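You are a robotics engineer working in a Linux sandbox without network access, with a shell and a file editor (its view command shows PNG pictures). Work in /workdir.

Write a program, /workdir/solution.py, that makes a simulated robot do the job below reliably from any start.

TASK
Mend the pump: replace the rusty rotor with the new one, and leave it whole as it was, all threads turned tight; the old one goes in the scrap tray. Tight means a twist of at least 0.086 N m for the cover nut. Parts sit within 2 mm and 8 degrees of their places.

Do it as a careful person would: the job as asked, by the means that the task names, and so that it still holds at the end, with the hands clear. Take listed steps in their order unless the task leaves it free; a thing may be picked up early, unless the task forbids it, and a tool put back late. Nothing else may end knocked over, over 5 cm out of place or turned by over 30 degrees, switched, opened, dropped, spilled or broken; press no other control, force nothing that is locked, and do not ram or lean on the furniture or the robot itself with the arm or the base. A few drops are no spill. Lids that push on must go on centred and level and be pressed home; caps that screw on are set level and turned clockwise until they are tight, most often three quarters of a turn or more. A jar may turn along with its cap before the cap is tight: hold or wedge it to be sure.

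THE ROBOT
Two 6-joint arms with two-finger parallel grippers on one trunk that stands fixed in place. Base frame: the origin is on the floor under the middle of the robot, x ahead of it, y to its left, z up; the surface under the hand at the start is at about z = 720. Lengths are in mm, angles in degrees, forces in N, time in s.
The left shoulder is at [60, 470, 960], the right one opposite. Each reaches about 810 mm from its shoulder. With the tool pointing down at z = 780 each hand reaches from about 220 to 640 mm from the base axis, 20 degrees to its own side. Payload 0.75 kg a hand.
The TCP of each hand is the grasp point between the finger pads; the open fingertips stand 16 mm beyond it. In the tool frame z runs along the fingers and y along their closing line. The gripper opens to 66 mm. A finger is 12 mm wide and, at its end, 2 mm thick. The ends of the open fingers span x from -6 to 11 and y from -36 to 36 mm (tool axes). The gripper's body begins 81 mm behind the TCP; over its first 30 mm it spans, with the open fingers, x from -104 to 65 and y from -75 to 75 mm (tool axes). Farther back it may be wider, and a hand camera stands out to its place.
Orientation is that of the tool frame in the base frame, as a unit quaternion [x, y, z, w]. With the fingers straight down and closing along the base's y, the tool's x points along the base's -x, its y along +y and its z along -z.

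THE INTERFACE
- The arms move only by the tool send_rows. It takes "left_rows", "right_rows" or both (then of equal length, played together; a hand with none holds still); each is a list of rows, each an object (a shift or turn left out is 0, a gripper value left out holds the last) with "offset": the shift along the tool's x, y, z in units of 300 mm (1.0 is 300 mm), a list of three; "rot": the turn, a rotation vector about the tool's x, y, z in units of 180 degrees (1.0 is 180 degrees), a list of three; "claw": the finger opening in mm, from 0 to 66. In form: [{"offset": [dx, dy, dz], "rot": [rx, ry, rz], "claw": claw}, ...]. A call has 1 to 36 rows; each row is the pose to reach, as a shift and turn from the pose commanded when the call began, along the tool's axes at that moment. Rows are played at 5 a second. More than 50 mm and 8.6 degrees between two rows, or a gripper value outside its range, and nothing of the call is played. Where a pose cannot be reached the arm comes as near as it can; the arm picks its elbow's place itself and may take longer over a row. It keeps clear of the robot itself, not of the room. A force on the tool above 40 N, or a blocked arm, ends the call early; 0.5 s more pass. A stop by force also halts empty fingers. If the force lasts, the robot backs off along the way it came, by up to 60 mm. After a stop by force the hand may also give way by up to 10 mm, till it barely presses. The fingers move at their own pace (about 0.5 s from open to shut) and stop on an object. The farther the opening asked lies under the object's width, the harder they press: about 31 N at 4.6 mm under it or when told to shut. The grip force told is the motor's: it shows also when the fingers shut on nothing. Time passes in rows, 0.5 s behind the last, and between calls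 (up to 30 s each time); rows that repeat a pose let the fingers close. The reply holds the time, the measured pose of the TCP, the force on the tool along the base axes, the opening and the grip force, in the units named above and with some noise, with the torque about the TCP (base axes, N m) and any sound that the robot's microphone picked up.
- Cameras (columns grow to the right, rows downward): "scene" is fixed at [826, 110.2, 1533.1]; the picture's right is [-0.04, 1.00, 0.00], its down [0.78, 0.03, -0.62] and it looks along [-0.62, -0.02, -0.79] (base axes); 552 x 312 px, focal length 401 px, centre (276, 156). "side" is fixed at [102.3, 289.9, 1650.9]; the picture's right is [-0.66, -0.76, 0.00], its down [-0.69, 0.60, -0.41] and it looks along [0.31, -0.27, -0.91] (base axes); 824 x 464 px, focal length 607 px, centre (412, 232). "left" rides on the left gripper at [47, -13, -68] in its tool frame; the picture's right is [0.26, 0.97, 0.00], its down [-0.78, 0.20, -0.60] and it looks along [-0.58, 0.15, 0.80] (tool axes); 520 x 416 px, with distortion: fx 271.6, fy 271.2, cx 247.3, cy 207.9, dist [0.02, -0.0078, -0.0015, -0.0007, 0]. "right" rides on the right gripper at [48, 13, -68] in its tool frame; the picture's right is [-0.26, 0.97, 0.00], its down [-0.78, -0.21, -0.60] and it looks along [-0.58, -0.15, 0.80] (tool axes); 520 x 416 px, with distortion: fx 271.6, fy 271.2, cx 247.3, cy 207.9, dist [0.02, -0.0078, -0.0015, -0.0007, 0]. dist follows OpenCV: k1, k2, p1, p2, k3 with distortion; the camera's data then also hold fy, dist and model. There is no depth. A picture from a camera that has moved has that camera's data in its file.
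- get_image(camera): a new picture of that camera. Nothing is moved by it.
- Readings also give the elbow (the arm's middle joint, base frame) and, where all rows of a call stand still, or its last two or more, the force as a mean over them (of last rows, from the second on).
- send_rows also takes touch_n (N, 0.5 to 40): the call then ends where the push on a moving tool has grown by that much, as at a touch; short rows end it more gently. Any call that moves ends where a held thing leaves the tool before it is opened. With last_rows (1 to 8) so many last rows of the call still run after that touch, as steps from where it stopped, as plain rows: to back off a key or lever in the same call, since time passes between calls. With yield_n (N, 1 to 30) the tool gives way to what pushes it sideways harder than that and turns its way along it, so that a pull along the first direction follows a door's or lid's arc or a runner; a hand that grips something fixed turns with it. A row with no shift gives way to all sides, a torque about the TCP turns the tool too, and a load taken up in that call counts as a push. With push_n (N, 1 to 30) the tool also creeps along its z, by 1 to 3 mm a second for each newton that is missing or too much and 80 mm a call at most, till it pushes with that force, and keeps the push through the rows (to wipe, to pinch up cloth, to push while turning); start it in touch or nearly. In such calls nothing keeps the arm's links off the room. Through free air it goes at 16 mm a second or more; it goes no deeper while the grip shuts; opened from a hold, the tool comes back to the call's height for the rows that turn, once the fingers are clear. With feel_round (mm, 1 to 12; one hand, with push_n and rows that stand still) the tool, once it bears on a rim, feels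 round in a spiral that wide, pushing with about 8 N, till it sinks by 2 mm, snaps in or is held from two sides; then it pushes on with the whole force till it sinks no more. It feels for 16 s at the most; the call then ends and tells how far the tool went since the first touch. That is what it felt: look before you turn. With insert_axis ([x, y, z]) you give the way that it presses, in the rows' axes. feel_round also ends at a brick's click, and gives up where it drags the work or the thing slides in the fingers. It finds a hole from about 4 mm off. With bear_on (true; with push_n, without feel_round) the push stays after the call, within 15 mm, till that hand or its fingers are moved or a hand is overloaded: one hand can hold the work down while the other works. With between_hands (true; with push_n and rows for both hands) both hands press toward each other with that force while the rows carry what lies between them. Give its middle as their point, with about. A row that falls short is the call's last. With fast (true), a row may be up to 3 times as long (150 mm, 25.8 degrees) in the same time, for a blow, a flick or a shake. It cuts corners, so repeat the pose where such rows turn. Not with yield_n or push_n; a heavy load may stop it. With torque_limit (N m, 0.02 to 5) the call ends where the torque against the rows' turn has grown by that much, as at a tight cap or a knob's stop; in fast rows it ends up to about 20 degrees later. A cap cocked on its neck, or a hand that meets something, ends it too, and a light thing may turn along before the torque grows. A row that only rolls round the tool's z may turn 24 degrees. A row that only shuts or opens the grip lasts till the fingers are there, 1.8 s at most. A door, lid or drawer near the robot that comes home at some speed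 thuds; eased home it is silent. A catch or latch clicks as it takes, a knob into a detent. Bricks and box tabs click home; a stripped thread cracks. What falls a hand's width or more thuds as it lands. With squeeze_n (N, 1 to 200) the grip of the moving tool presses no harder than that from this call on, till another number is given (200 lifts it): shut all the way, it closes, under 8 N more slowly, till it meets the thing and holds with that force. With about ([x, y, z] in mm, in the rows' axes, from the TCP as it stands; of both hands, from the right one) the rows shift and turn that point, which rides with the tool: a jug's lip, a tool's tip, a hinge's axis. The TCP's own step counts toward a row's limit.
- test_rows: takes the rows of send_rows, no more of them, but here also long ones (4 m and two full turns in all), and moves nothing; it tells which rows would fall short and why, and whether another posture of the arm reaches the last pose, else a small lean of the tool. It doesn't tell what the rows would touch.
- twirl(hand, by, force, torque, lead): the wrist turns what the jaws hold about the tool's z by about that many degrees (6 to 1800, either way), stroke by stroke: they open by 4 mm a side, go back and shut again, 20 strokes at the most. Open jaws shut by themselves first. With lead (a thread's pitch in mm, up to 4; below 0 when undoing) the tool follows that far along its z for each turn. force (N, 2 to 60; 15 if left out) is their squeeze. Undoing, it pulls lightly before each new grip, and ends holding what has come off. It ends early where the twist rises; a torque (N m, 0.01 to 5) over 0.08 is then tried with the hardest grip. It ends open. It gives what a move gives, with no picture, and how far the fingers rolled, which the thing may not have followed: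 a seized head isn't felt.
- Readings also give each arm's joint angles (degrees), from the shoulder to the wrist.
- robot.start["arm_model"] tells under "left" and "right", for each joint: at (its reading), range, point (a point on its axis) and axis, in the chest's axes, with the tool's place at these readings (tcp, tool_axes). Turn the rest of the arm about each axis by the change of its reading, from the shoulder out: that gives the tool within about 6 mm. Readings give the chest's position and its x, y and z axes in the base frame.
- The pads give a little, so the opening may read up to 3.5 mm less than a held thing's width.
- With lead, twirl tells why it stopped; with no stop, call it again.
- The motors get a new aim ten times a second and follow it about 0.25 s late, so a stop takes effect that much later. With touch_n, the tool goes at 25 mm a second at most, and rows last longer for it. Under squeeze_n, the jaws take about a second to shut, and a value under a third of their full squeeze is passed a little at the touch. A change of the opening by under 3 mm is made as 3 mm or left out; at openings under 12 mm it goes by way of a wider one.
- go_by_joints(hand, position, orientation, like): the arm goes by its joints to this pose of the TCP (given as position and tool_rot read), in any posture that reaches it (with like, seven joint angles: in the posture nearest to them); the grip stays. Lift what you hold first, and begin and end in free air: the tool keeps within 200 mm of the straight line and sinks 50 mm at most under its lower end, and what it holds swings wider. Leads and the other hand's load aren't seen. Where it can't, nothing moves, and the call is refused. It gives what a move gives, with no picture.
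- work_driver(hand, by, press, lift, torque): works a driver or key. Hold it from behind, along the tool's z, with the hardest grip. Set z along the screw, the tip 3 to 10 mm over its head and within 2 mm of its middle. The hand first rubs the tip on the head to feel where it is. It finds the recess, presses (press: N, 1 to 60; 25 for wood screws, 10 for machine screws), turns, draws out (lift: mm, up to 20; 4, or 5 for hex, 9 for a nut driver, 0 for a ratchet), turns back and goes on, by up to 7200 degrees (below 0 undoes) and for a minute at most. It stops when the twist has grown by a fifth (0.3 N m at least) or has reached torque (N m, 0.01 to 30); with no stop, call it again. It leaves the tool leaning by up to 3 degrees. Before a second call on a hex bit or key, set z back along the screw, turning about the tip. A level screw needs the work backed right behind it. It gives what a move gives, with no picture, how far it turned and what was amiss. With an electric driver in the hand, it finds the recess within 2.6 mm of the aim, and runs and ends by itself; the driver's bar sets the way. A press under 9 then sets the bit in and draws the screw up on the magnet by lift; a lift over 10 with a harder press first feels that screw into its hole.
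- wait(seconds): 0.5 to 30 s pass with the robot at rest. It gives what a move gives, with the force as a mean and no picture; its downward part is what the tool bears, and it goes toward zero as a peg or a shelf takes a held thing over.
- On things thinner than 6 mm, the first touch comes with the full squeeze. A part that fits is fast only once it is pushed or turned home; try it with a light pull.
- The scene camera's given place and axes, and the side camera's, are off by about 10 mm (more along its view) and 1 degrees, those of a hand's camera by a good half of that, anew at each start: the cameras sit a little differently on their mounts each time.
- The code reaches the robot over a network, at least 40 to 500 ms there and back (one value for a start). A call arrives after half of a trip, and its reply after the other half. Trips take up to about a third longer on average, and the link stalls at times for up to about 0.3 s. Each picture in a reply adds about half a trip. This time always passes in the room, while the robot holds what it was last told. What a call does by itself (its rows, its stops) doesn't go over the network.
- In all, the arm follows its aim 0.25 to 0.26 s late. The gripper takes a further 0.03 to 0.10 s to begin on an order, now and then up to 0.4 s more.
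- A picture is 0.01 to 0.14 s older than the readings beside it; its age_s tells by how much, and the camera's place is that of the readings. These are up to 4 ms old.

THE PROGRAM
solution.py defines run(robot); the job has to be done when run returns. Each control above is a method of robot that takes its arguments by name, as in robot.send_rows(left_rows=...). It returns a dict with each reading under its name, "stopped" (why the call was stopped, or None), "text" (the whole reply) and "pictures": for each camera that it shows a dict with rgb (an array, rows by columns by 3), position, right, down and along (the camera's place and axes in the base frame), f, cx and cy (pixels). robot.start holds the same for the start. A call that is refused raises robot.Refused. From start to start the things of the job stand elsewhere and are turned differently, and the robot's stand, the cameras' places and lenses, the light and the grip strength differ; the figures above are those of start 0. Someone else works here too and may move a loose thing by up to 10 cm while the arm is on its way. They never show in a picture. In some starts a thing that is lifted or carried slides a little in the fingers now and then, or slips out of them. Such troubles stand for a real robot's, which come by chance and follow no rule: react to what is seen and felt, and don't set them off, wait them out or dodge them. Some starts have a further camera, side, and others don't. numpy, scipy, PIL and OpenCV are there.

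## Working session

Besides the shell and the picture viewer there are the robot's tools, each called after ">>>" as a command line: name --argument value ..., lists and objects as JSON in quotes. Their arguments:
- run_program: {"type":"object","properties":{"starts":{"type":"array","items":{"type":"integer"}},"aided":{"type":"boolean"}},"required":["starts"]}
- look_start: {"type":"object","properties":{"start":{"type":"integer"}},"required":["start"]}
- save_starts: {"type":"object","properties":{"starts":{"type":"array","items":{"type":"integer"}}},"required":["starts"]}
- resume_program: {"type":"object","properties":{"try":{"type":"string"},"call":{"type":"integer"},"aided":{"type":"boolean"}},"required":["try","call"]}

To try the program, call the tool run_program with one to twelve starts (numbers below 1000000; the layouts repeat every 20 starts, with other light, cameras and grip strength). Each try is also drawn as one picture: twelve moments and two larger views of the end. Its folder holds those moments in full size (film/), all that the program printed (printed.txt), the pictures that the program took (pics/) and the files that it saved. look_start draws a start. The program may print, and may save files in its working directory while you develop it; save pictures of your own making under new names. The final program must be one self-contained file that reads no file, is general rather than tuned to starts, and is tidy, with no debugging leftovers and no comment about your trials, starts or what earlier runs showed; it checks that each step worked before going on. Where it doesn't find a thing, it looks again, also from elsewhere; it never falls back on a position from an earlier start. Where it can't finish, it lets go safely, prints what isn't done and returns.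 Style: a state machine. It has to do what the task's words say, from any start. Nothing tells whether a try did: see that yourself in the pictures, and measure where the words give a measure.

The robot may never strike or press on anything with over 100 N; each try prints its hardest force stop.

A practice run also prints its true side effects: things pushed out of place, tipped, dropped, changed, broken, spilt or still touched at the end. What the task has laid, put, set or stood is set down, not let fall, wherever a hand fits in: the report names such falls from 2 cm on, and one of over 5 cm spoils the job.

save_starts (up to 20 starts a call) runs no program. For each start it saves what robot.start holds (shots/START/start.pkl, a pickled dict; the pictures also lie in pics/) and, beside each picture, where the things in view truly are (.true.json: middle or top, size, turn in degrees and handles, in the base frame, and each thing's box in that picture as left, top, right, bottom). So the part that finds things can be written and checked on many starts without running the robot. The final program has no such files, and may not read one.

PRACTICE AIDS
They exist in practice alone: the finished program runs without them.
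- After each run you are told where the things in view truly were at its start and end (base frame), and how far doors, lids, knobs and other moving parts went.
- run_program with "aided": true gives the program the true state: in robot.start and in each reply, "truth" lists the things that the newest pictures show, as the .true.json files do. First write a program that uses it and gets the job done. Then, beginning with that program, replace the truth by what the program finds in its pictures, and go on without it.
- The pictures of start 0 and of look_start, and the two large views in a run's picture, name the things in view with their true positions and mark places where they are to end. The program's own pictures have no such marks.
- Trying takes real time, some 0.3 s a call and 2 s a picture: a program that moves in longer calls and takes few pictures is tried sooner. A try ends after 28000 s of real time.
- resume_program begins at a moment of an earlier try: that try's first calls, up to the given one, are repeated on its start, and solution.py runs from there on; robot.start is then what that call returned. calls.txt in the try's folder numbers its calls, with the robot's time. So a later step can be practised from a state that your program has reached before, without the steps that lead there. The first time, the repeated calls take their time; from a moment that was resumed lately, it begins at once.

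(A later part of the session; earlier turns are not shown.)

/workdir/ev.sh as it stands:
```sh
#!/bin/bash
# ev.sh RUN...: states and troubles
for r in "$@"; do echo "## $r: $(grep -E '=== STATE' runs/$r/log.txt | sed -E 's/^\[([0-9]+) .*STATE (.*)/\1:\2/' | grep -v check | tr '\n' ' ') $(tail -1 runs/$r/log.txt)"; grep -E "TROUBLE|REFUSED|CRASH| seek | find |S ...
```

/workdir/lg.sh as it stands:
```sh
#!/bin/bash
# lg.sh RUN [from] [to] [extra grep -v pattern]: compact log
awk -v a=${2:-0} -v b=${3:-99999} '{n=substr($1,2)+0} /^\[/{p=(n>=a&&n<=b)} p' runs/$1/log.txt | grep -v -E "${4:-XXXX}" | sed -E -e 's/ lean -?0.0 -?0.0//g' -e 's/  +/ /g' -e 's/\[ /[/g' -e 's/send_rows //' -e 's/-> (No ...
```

```bash
cd /workdir && ./ev.sh 025_start83 | head -30; ./lg.sh 025_start83 325 347 | cut -c1-200
```

```text
## 025_start83: 0:survey 53:take_nut_off 145:recover 163:take_nut_off 263:take_cover_off 312:scrap_old_rotor 345:recover 363:clear_away 373:recover 391:clear_away 400:recover 418:clear_away 427:recover 445:clear_away 454:recover 471:clear_away 480:recover 498:clear_away 507:recover 524:clear_away 533:finish  [545 1055s] END real 1497.53 cpu 72.45
[45 88s] find Job scrap tray  upright=True -> True
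[45 88s] find Job new rotor  upright=True -> True
[145 292s] move left <-82.7 111.4 105.4 yaw 15 lean 0.4 0.2 v> 12 None TROUBLE the nut slipped out of the fingers
[155 308s] find Job nut  -> True
[163 333s] find Job nut  25 -> True
[163 333s] seek Job nut  -> 
[345 683s] set_down Job left <42.0 174.0 4.0 yaw 135 lean 0.0 0.0> TROUBLE the rusty rotor doesn't come to stand at the right height
[373 735s] set_down Job left <42.0 174.0 4.0 yaw 135 lean 0.0 0.0> TROUBLE the rusty rotor doesn't come to stand at the right height
[400 784s] set_down Job left <42.0 174.0 4.0 yaw 135 lean 0.0 0.0> TROUBLE the rusty rotor doesn't come to stand at the right height
[427 833s] set_down Job left <42.0 174.0 4.0 yaw 135 lean 0.0 0.0> TROUBLE the rusty rotor doesn't come to stand at the right height
[454 884s] set_down Job left <42.0 174.0 4.0 yaw 135 lean 0.0 0.0> TROUBLE the rusty rotor doesn't come to stand at the right height
[480 932s] set_down Job left <42.0 174.0 4.0 yaw 135 lean 0.0 0.0> TROUBLE the rusty rotor doesn't come to stand at the right height
[507 981s] set_down Job left <42.0 174.0 4.0 yaw 135 lean 0.0 0.0> TROUBLE the rusty rotor doesn't come to stand at the right height
[533 1029s] set_down Job left <42.0 174.0 4.0 yaw 135 lean 0.0 0.0> TROUBLE the rusty rotor doesn't come to stand at the right height
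[325 650s] . left [419.2, 26.8, 805.5] F [1.8, -2.6, -3.1] T [-0.25, -0.16, 0.0] w 13.10 21.20
[325 650s] correct left <-2.0 0.1 89.7 yaw 180 lean -0.2 0.1 v> at <-2.6 0.7 83.5 yaw 180 lean 0.1 -0.0 v> press -2.99
[326 652s] . left [419.0, 26.8, 808.7] F [1.8, -3.4, -6.9] T [-0.21, -0.15, 0.0] w 13.10 20.80
[326 652s] correct left <-2.0 0.1 90.5 yaw 180 lean -0.2 0.1 v> at <-2.8 0.7 86.7 yaw 180 lean 0.1 -0.0 v> press -3.28
[327 654s] . left [419.6, 26.9, 815.6] F [-0.1, -0.8, -5.1] T [-0.14, -0.06, -0.01] w 13.10 21.00
[327 654s] correct left <-2.0 0.1 93.7 yaw 180 lean -0.2 0.1 v> at <-2.2 0.8 93.6 yaw 180 lean -0.2 0.1 v> press -3.20
[328 656s] . left [420.5, 26.1, 824.1] F [1.3, -1.1, -3.4] T [-0.12, -0.01, -0.03] w 13.10 20.90
[328 656s] correct left <-2.0 0.1 100.6 yaw 180 lean -0.2 0.1 v> at <-1.2 -0.0 102.1 yaw 180 lean -0.2 0.1 v> press -3.51
[329 658s] . left [419.2, 27.7, 830.7] F [5.1, -7.0, -3.2] T [-0.08, -0.09, -0.02] w 13.10 21.00
[329 658s] correct left <-2.0 0.1 109.1 yaw 180 lean -0.2 0.1 v> at <-2.5 1.6 108.7 yaw 180 lean -0.1 0.0 v> press -3.24
[330 660s] . left [419.6, 25.2, 839.7] F [0.9, -1.7, -4.7] T [-0.11, -0.1, -0.01] w 13.10 21.10
[330 660s] correct left <-2.0 0.1 115.7 yaw 180 lean -0.2 0.1 v> at <-2.1 -1.0 117.8 yaw 180 lean -0.7 0.8 v> press -2.83
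[330 660s] lift left 27 28 at <-2.1 -1.0 117.8 yaw 180 lean -0.7 0.8 v> press -2.83
[331 660s] TRUTH outer rotor ring [0. 3. 47.] y-87.0 t0; rusty rotor [0. -1. 97.] y-89.0 t1
[331 660s] fit [view331] 135 0.89 [0.13 -0.09 0.39 -0.02 -0.01 -0.01]
[331 660s] posefit [view331] 71 0.68 <0.8 -2.0 65.7 yaw 0 lean -0.8 0.6> rusty rotor [0.09 0.27 -0.14 0.07 0.24 -0.33]
[331 660s] sight rusty rotor [view331] [0.70 0.30 2.50 0.50 4 1.50] [12 8 5 3 2 2] array(3, 3) -> True
[331 660s] sight_held left -> view331
[331 660s] take left rusty rotor <-2.3 0.0 51.6 yaw -180 v> -> None
[332 662s] . left [418.6, 26.6, 853.8] F [-1.7, 0.7, -3.5] T [-0.06, -0.11, -0.01] w 13.10 20.80
[332 662s] move left <-2.0 -1.0 138.7 yaw 180 lean -0.7 0.8 v> 12 None at <-2.9 0.4 132.3 yaw 180 lean -0.4 0.4 v> press -2.76
[333 664s] . left [419.3, 26.2, 857.9] F [6.0, -7.3, -1.8] T [0.06, 0.09, -0.03] w 13.10 21.10
[333 664s] roll left 78.02 at <-2.2 -0.1 136.4 yaw -103 lean -0.7 0.5 v> press -2.54
[334 666s] . left [429.4, 71.5, 853.4] F [7.7, -7.9, -1.6] T [0.08, 0.1, -0.02] w 13.10 21.30
[334 666s] INJECT rusty rotor <9.1 47.9 79.4 yaw 93 lean -0.3 -0.2>
[335 667s] . left [430.3, 73.2, 854.3] F [4.9, -5.6, -2.4] T [0.04, -0.07, -0.02] w 22.10 0.00
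[336 669s] . left [430.5, 73.5, 854.9] F [3.8, -3.4, 0.3] T [-0.08, -0.06, -0.01] w 13.10 21.30
[336 669s] move left <43.2 172.3 138.7 yaw -45 lean -0.2 -0.1 v> 12 None at <9.7 47.7 133.5 yaw -87 lean -0.5 -0.1 v> press -2.57
[337 672s] . left [462.2, 195.1, 807.7] F [7.0, -3.7, 0.3] T [0.07, 0.15, 0.0] w 13.10 21.10
[337 672s] move left <43.2 172.3 90.6 yaw -45 lean -0.2 -0.1 v> 12 None at <42.5 170.6 86.4 yaw -45 lean 0.4 -0.5 v> press -3.14
[337 672s] travel left <43.2 172.3 90.6 yaw -45 lean -0.2 -0.1 v> -> None
[338 672s] TRUTH rusty rotor [40. 173. 51.] y44.0 t2
[338 672s] fit [view338] 0 0.00 [0. 0. 0. 0. 0. 0.]
[338 672s] posefit [view338] 29 0.28 <40.6 172.8 32.1 yaw 134 lean 0.8 -0.8> rusty rotor [0.05 -0.09 1.7 -0.06 0.37 0.94]
[338 672s] sight rusty rotor [view338] [0.70 0.30 2.50 0.50 4 1.50] [12 8 5 3 2 2] array(3, 3) -> False
[338 672s] sight_held left -> view338
[338 672s] posefit [view338] 55 0.92 <41.3 169.2 0.1 yaw -0 lean 0.4 -0.2> scrap tray [1.29 -0.54 0.17 0.25 0.35 0.09]
[338 672s] is_gone scrap tray [view338] -> False
[339 675s] . left [464.8, 194.5, 792.1] F [2.2, -0.9, 9.7] T [0.1, 0.18, -0.02] w 13.10 21.30
[339 675s] move left <43.2 172.3 66.6 yaw -45 lean -0.2 -0.1 v> 4 at <44.9 169.8 70.9 yaw -46 lean -0.5 0.0 v> press 0.19
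[340 675s] TRUTH rusty rotor [41. 172. 35.] y43.0 t0
[340 675s] fit [view340] 0 0.00 [0. 0. 0. 0. 0. 0.]
[340 675s] posefit [view340] 45 0.39 <43.7 171.6 15.8 yaw 134 lean -3.1 3.1> rusty rotor [0.3 -0.12 2.46 0.02 -4.08 0.89]
[340 675s] sight rusty rotor [view340] [0.70 0.30 2.50 0.50 4 1.50] [12 8 5 3 2 2] array(3, 3) -> False
[340 675s] sight_held left -> view340
[341 678s] . left [467.6, 192.5, 791.5] F [0.8, -0.5, 14.0] T [0.08, 0.19, -0.02] w 13.10 21.00
[341 678s] move left <43.2 172.3 59.6 yaw -45 lean -0.2 -0.1 v> 2 at <47.6 167.8 70.4 yaw -45 lean -1.3 0.7 v> press 0.93
[342 680s] . left [464.2, 194.7, 790.5] F [6.8, -5.5, 0.5] T [-0.09, -0.17, 0.0] w 13.10 21.30
[342 680s] correct left <43.2 172.3 68.9 yaw -45 lean -0.2 -0.1 v> 0.00 at <44.3 170.1 69.3 yaw -45 lean -0.6 0.2 v> press -2.32
[343 681s] . left [464.2, 195.4, 790.9] F [2.1, -3.4, 12.2] T [-0.05, -0.12, -0.05] w 13.10 21.00
[343 681s] correct left <43.2 172.3 66.3 yaw -45 lean -0.2 -0.1 v> 0.00 at <44.2 170.8 69.7 yaw -45 lean -0.6 0.2 v> press 0.31
[344 683s] . left [462.9, 197.0, 789.9] F [3.4, -4.8, 12.6] T [-0.1, -0.11, -0.02] w 13.10 21.10
[344 683s] correct left <43.2 172.3 66.7 yaw -45 lean -0.2 -0.1 v> 0.25 at <43.0 172.4 68.7 yaw -46 lean -0.2 -0.0 v> press 0.54
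[344 683s] lower left <43.2 172.3 46.6 yaw -45 lean -0.2 -0.1 v> across=3 at <43.0 172.4 68.7 yaw -46 lean -0.2 -0.0 v> press 0.54
[345 683s] TRUTH rusty rotor [40. 174. 35.] y40.0 t3
[345 683s] fit [view345] 0 0.00 [0. 0. 0. 0. 0. 0.]
[345 683s] posefit [view345] 21 0.20 <41.8 174.1 15.8 yaw 134 lean -0.3 0.3> rusty rotor [0. -0.04 0.31 0.03 -0.35 0.54]
[345 683s] sight rusty rotor [view345] [0.70 0.30 2.50 0.50 4 1.50] [12 8 5 3 2 2] array(3, 3) -> False
[345 683s] sight_held left -> view345
[345 683s] set_down left <42.0 174.0 4.0 yaw 135> TROUBLE the rusty rotor doesn't come to stand at the right height
[345 683s] scrap_old_rotor TROUBLE the rusty rotor doesn't come to stand at the right height
[345 683s] === STATE recover
[346 685s] . left [458.9, 202.4, 789.5] F [6.8, -4.4, -0.1] T [0.01, 0.04, 0.01] w 13.10 20.60
[346 685s] correct left <43.0 172.4 75.7 yaw -46 lean -0.2 -0.0 v> at <39.1 177.9 68.1 yaw -46 lean 0.8 -1.1 v> press -2.82
[347 687s] . left [462.7, 196.9, 796.4] F [1.1, -0.6, 0.1] T [0.1, 0.12, -0.02] w 13.10 21.30
[347 687s] correct left <43.0 172.4 75.1 yaw -46 lean -0.2 -0.0 v> at <42.8 172.3 75.2 yaw -46 lean -0.3 -0.3 v> press -2.77
```

```bash
cd /workdir && ./ev.sh 025_start81 | head -24; grep -E "route|push|=== STATE" runs/025_start81/log.txt | cut -c1-220 | head -30; ls runs/025_start81/ | head -50
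```

```text
## 025_start81: 0:survey 53:take_nut_off 139:recover 165:turn_over 165:recover 175:push_clear 197:turn_over 253:turn_over 253:recover 263:push_clear 263:recover 273:turn_over 273:recover 283:push_clear 283:recover 293:turn_over 293:recover 303:push_clear 303:recover 313:turn_over 313:recover 323:push_clear 323:recover 333:turn_over 333:recover 343:push_clear 343:recover 353:turn_over 353:finish  [355 763s] END real 1026.10 cpu 216.75
[45 80s] find Job scrap tray  upright=True -> True
[45 80s] find Job new rotor  upright=True -> True
[139 263s] move left <87.0 66.0 54.3 yaw -120 lean -0.3 -0.1 v> 12 None TROUBLE the nut slipped out of the fingers
[149 279s] find Job nut  -> False
[157 313s] find Job nut  -> True
[165 345s] find Job nut  25 -> True
[165 345s] seek Job nut  -> 
[165 345s] route Room [right left] nut [[<-4.9 -123.0 8.9 yaw -32 lean 20.0 0.0> 5.52] [<-58.9 -123.0 8.9 yaw -32 lean 20.0 0.0> 5.58] [<40.1 -123.0 8.9 yaw -32 lean 20.0 0.0> 5.59] [<-85.9 
[189 410s] find Job nut  -> True
[197 434s] find Job nut  25 -> True
[197 434s] seek Job nut  -> 
[242 526s] find Job nut  -> True
[253 563s] find Job nut  25 -> True
[253 563s] seek Job nut  -> 
[253 563s] route Room [right left] nut [[<-85.9 3.0 8.9 yaw 42 lean 20.0 0.0> 5.51] [<-4.9 -123.0 8.9 yaw 42 lean 20.0 0.0> 5.52] [<40.1 -123.0 8.9 yaw 42 lean 20.0 0.0> 5.59] [<-58.9 -123.0
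[263 600s] push Room [right left] nut TROUBLE no hand can move the nut from where it is
[273 612s] route Room [right left] nut [[<-85.9 3.0 8.9 yaw 42 lean 20.0 0.0> 5.39] [<-85.9 -42.0 8.9 yaw 42 lean 20.0 0.0> 5.48] [<-85.9 48.0 8.9 yaw 42 lean 20.0 0.0> 5.51] [<-4.9 -123.0 8
[283 635s] push Room [right left] nut TROUBLE no hand can move the nut from where it is
[293 647s] route Room [right left] nut [[<-85.9 3.0 8.9 yaw 42 lean 20.0 0.0> 5.39] [<-85.9 -42.0 8.9 yaw 42 lean 20.0 0.0> 5.48] [<-85.9 48.0 8.9 yaw 42 lean 20.0 0.0> 5.51] [<-4.9 -123.0 8
[303 669s] push Room [right left] nut TROUBLE no hand can move the nut from where it is
[313 681s] route Room [right left] nut [[<-85.9 3.0 8.9 yaw 42 lean 20.0 0.0> 5.39] [<-85.9 -42.0 8.9 yaw 42 lean 20.0 0.0> 5.48] [<-85.9 48.0 8.9 yaw 42 lean 20.0 0.0> 5.51] [<-4.9 -123.0 8
[323 704s] push Room [right left] nut TROUBLE no hand can move the nut from where it is
[333 716s] route Room [right left] nut [[<-85.9 3.0 8.9 yaw 42 lean 20.0 0.0> 5.39] [<-85.9 -42.0 8.9 yaw 42 lean 20.0 0.0> 5.48] [<-85.9 48.0 8.9 yaw 42 lean 20.0 0.0> 5.51] [<-4.9 -123.0 8
[0 0s] === STATE survey
[45 80s] === STATE check
[53 107s] === STATE take_nut_off
[53 107s]  route Room [right left] cover [[<-21.0 -177.0 0.0 yaw 0 lean 0.0 0.0> 2.67] [<-57.0 -150.0 0.0 yaw 0 lean 0.0 0.0> 3.46] [<-57.0 -204.0 0.0 yaw 0 lean 0.0 0.0> 3.60] [<15.0 -150.0 0.0 yaw 0 lean 0.0 0.0> 3.73]
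[53 107s]   route Room [right left] nut [[<0.0 48.1 62.0 yaw 0 lean 0.0 0.0> 0]] True -> [left <0.8 0.0 19.6 yaw 0 lean -0.0 -0.0 v> <0.0 48.1 62.0 yaw 0 lean 0.0 0.0> True]
[139 263s] === STATE recover
[141 268s] === STATE check
[165 345s] === STATE turn_over
[165 345s]   route Room [right left] nut [[<-4.9 -123.0 8.9 yaw -32 lean 20.0 0.0> 5.52] [<-58.9 -123.0 8.9 yaw -32 lean 20.0 0.0> 5.58] [<40.1 -123.0 8.9 yaw -32 lean 20.0 0.0> 5.59] [<-85.9 3.0 8.9 yaw -32 lean 20.0 0.
[165 345s] === STATE recover
[167 364s] === STATE check
[175 374s] check Job -> push_clear
[175 374s] === STATE push_clear
[175 374s]  push Room [right left] nut -> [left <96.1 97.9 18.6 yaw -90 lean -0.0 -0.0 v> <126.1 46.0 18.6 yaw -90 lean -0.0 -0.0 v>]
[181 397s] push_clear Job -> check
[181 397s] === STATE check
[197 434s] === STATE turn_over
[197 434s]   route Room [right left] nut [[<-4.9 -123.0 8.9 yaw -21 lean 20.0 0.0> 5.52] [<-58.9 -123.0 8.9 yaw -21 lean 20.0 0.0> 5.58] [<40.1 -123.0 8.9 yaw -21 lean 20.0 0.0> 5.59] [<-85.9 3.0 8.9 yaw -21 lean 20.0 0.
[233 512s] === STATE check
[253 563s] === STATE turn_over
[253 563s]   route Room [right left] nut [[<-85.9 3.0 8.9 yaw 42 lean 20.0 0.0> 5.51] [<-4.9 -123.0 8.9 yaw 42 lean 20.0 0.0> 5.52] [<40.1 -123.0 8.9 yaw 42 lean 20.0 0.0> 5.59] [<-58.9 -123.0 8.9 yaw 42 lean 20.0 0.0> 5
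[253 563s] === STATE recover
[255 590s] === STATE check
[263 600s] check Job -> push_clear
[263 600s] === STATE push_clear
[263 600s]  push Room [right left] nut TROUBLE no hand can move the nut from where it is
[263 600s] push_clear Job TROUBLE no hand can move the nut from where it is
[263 600s] === STATE recover
[265 604s] === STATE check
[273 612s] === STATE turn_over
calls.txt
film
film.png
log.txt
map_0045.png
map_0053.png
map_0165.png
map_0175.png
map_0197.png
map_0253.png
map_0263.png
map_0273.png
map_0283.png
map_0293.png
map_0303.png
map_0313.png
map_0323.png
map_0333.png
map_0343.png
map_0353.png
moves.pkl
pics
printed.txt
solution.py
state_0.pkl
state_139.pkl
state_141.pkl
state_165.pkl
state_167.pkl
state_175.pkl
state_181.pkl
state_197.pkl
state_233.pkl
state_253.pkl
state_255.pkl
state_263.pkl
state_265.pkl
state_273.pkl
state_275.pkl
state_283.pkl
state_285.pkl
state_293.pkl
state_295.pkl
state_303.pkl
state_305.pkl
state_313.pkl
state_315.pkl
state_323.pkl
state_325.pkl
state_333.pkl
```

```bash
cd /workdir && ./ev.sh 025_start80 025_start84 025_start85 025_start87
```

```text
## 025_start80: 0:survey 53:take_nut_off 142:recover 161:take_nut_off 273:take_cover_off 316:scrap_old_rotor 340:recover 367:scrap_old_rotor 404:fit_new_rotor 423:recover 442:fit_new_rotor 485:put_cover_on 534:put_nut_on 651:put_nut_on 786:finish  [788 1731s] END real 2306.49 cpu 181.53
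[45 94s] find Job scrap tray  upright=True -> True
[45 94s] find Job new rotor  upright=True -> True
[142 310s] move left <-83.0 137.1 104.9 yaw -45 lean 0.2 0.1 v> 12 None TROUBLE the nut slipped out of the fingers
[153 328s] find Job nut  -> True
[161 354s] find Job nut  25 -> True
[161 354s] seek Job nut  -> 
[340 714s] move left <43.0 172.1 139.1 yaw -60 lean 0.8 -1.8 v> 12 None TROUBLE the rusty rotor slipped out of the fingers
[351 732s] find Job rusty rotor  -> True
[359 762s] find Job rusty rotor  25 -> True
[359 762s] seek Job rusty rotor  -> 
[359 762s] find Job nut  -> True
[367 803s] find Job nut  25 -> True
[367 803s] seek Job nut  -> 
[423 927s] move right <96.5 -87.1 117.9 yaw 52 lean -5.6 -7.4 v> 12 None TROUBLE the new rotor slipped out of the fingers
[434 946s] find Job new rotor  -> True
[442 974s] find Job new rotor  25 -> True
[442 974s] seek Job new rotor  -> 
## 025_start84: 0:survey 53:take_nut_off 163:take_nut_off 273:take_cover_off 314:scrap_old_rotor 334:recover 353:scrap_old_rotor 387:fit_new_rotor 404:recover 439:fit_new_rotor 555:put_cover_on 610:put_nut_on 728:put_nut_on 850:finish  [852 1757s] END real 2297.76 cpu 172.41
[45 89s] find Job scrap tray  upright=True -> True
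[45 89s] find Job new rotor  upright=True -> True
[334 659s] move left <-1.3 145.3 138.0 yaw -44 lean 0.4 -0.3 v> 12 None TROUBLE the rusty rotor slipped out of the fingers
[345 675s] find Job rusty rotor  -> True
[353 704s] find Job rusty rotor  25 -> True
[353 704s] seek Job rusty rotor  -> 
[404 807s] move right <1.3 2.2 126.8 yaw 59 lean 0.6 0.7 v> 12 None TROUBLE the new rotor slipped out of the fingers
[415 825s] find Job new rotor  -> True
[423 852s] find Job new rotor  25 -> False
[431 875s] find Job new rotor  -> True
[439 916s] find Job new rotor  25 -> True
[439 916s] seek Job new rotor  -> 
## 025_start85: 0:survey 53:take_nut_off 157:take_nut_off 273:take_cover_off 294:recover 313:take_cover_off 354:scrap_old_rotor 373:recover 395:scrap_old_rotor 427:recover 437:scrap_old_rotor 501:fit_new_rotor 551:put_cover_on 607:put_nut_on 717:put_nut_on 837:finish  [839 1538s] END real 2203.31 cpu 167.66
[45 78s] find Job scrap tray  upright=True -> True
[45 78s] find Job new rotor  upright=True -> True
[294 501s] roll right -89.25 TROUBLE the cover slipped out of the fingers
[305 515s] find Job cover  -> True
[313 554s] find Job cover  25 -> True
[313 554s] seek Job cover  -> 
[373 661s] move left <43.2 172.2 138.3 yaw -59 lean 0.7 -1.8 v> 12 None TROUBLE the rusty rotor slipped out of the fingers
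[384 674s] find Job rusty rotor  -> True
[395 708s] find Job rusty rotor  25 -> True
[395 708s] seek Job rusty rotor  -> 
[427 772s] move left <5.3 -110.6 56.1 yaw 178 lean 1.0 -0.0 v> 3 TROUBLE the left hand can't reach that far
## 025_start87: 0:survey 53:take_nut_off 140:recover 159:take_nut_off 248:recover 270:take_cover_off 292:recover 314:turn_over 314:recover 324:push_clear 350:turn_over 397:scrap_old_rotor 437:fit_new_rotor 455:recover 474:fit_new_rotor 528:recover 546:fit_new_rotor 590:put_cover_on 603:recover 622:put_cover_on 675:put_nut_on 793:put_nut_on 907:finish  [909 1589s] END real 2224.18 cpu 284.44
[45 67s] find Job scrap tray  upright=True -> True
[45 67s] find Job new rotor  upright=True -> True
[140 230s] move left <-83.9 137.6 53.5 yaw -75 lean 0.4 -0.6 v> 12 None TROUBLE the nut slipped out of the fingers
[151 243s] find Job nut  -> True
[159 264s] find Job nut  25 -> True
[159 264s] seek Job nut  -> 
[248 414s] move left <15.0 -105.1 30.4 yaw -75 lean 0.1 0.5 v> 4 TROUBLE the nut slipped out of the fingers
[259 428s] find Job nut  -> True
[270 461s] find Job nut  25 -> True
[270 461s] seek Job nut  -> 
[292 511s] move left <-64.8 -151.2 130.6 yaw -45 lean -0.3 0.5 v> 12 None TROUBLE the cover slipped out of the fingers
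[303 523s] find Job cover  -> True
[314 556s] find Job cover  25 -> True
[314 556s] seek Job cover  -> 
[314 556s] route Room [right left] cover [[<-113.3 3.0 55.5 yaw 90 lean 70.0 0.0> 13.64] [<-113.3 -42.0 55.5 yaw 90 lean 70.0 0.0> 13.72] [<-113.3 48.0 55.5 yaw 90 lean 70.0 0.0> 13.75] [<-1
[339 614s] find Job cover  -> True
[350 650s] find Job cover  25 -> True
[350 650s] seek Job cover  -> 
[389 719s] find Job cover  -> True
[397 741s] find Job cover  25 -> True
[397 741s] seek Job cover  -> 
[455 836s] move left <0.2 -0.6 117.8 yaw -30 lean -1.6 0.6 v> 12 None TROUBLE the new rotor slipped out of the fingers
[466 848s] find Job new rotor  -> True
[474 886s] find Job new rotor  25 -> True
[474 886s] seek Job new rotor  -> 
[528 976s] set_down Job right <-57.0 -132.0 0.0 yaw 180 lean 0.0 0.0> TROUBLE the new rotor didn't stay as it was set down
[538 988s] find Job new rotor  -> True
[546 1012s] find Job new rotor  25 -> True
[546 1012s] seek Job new rotor  -> 
[603 1098s] move left <-114.1 -21.7 46.1 yaw -171 lean 9.8 1.3 v> 3 TROUBLE the cover slipped out of the fingers
[614 1112s] find Job cover  -> True
[622 1134s] find Job cover  25 -> True
[622 1134s] seek Job cover  -> 
```

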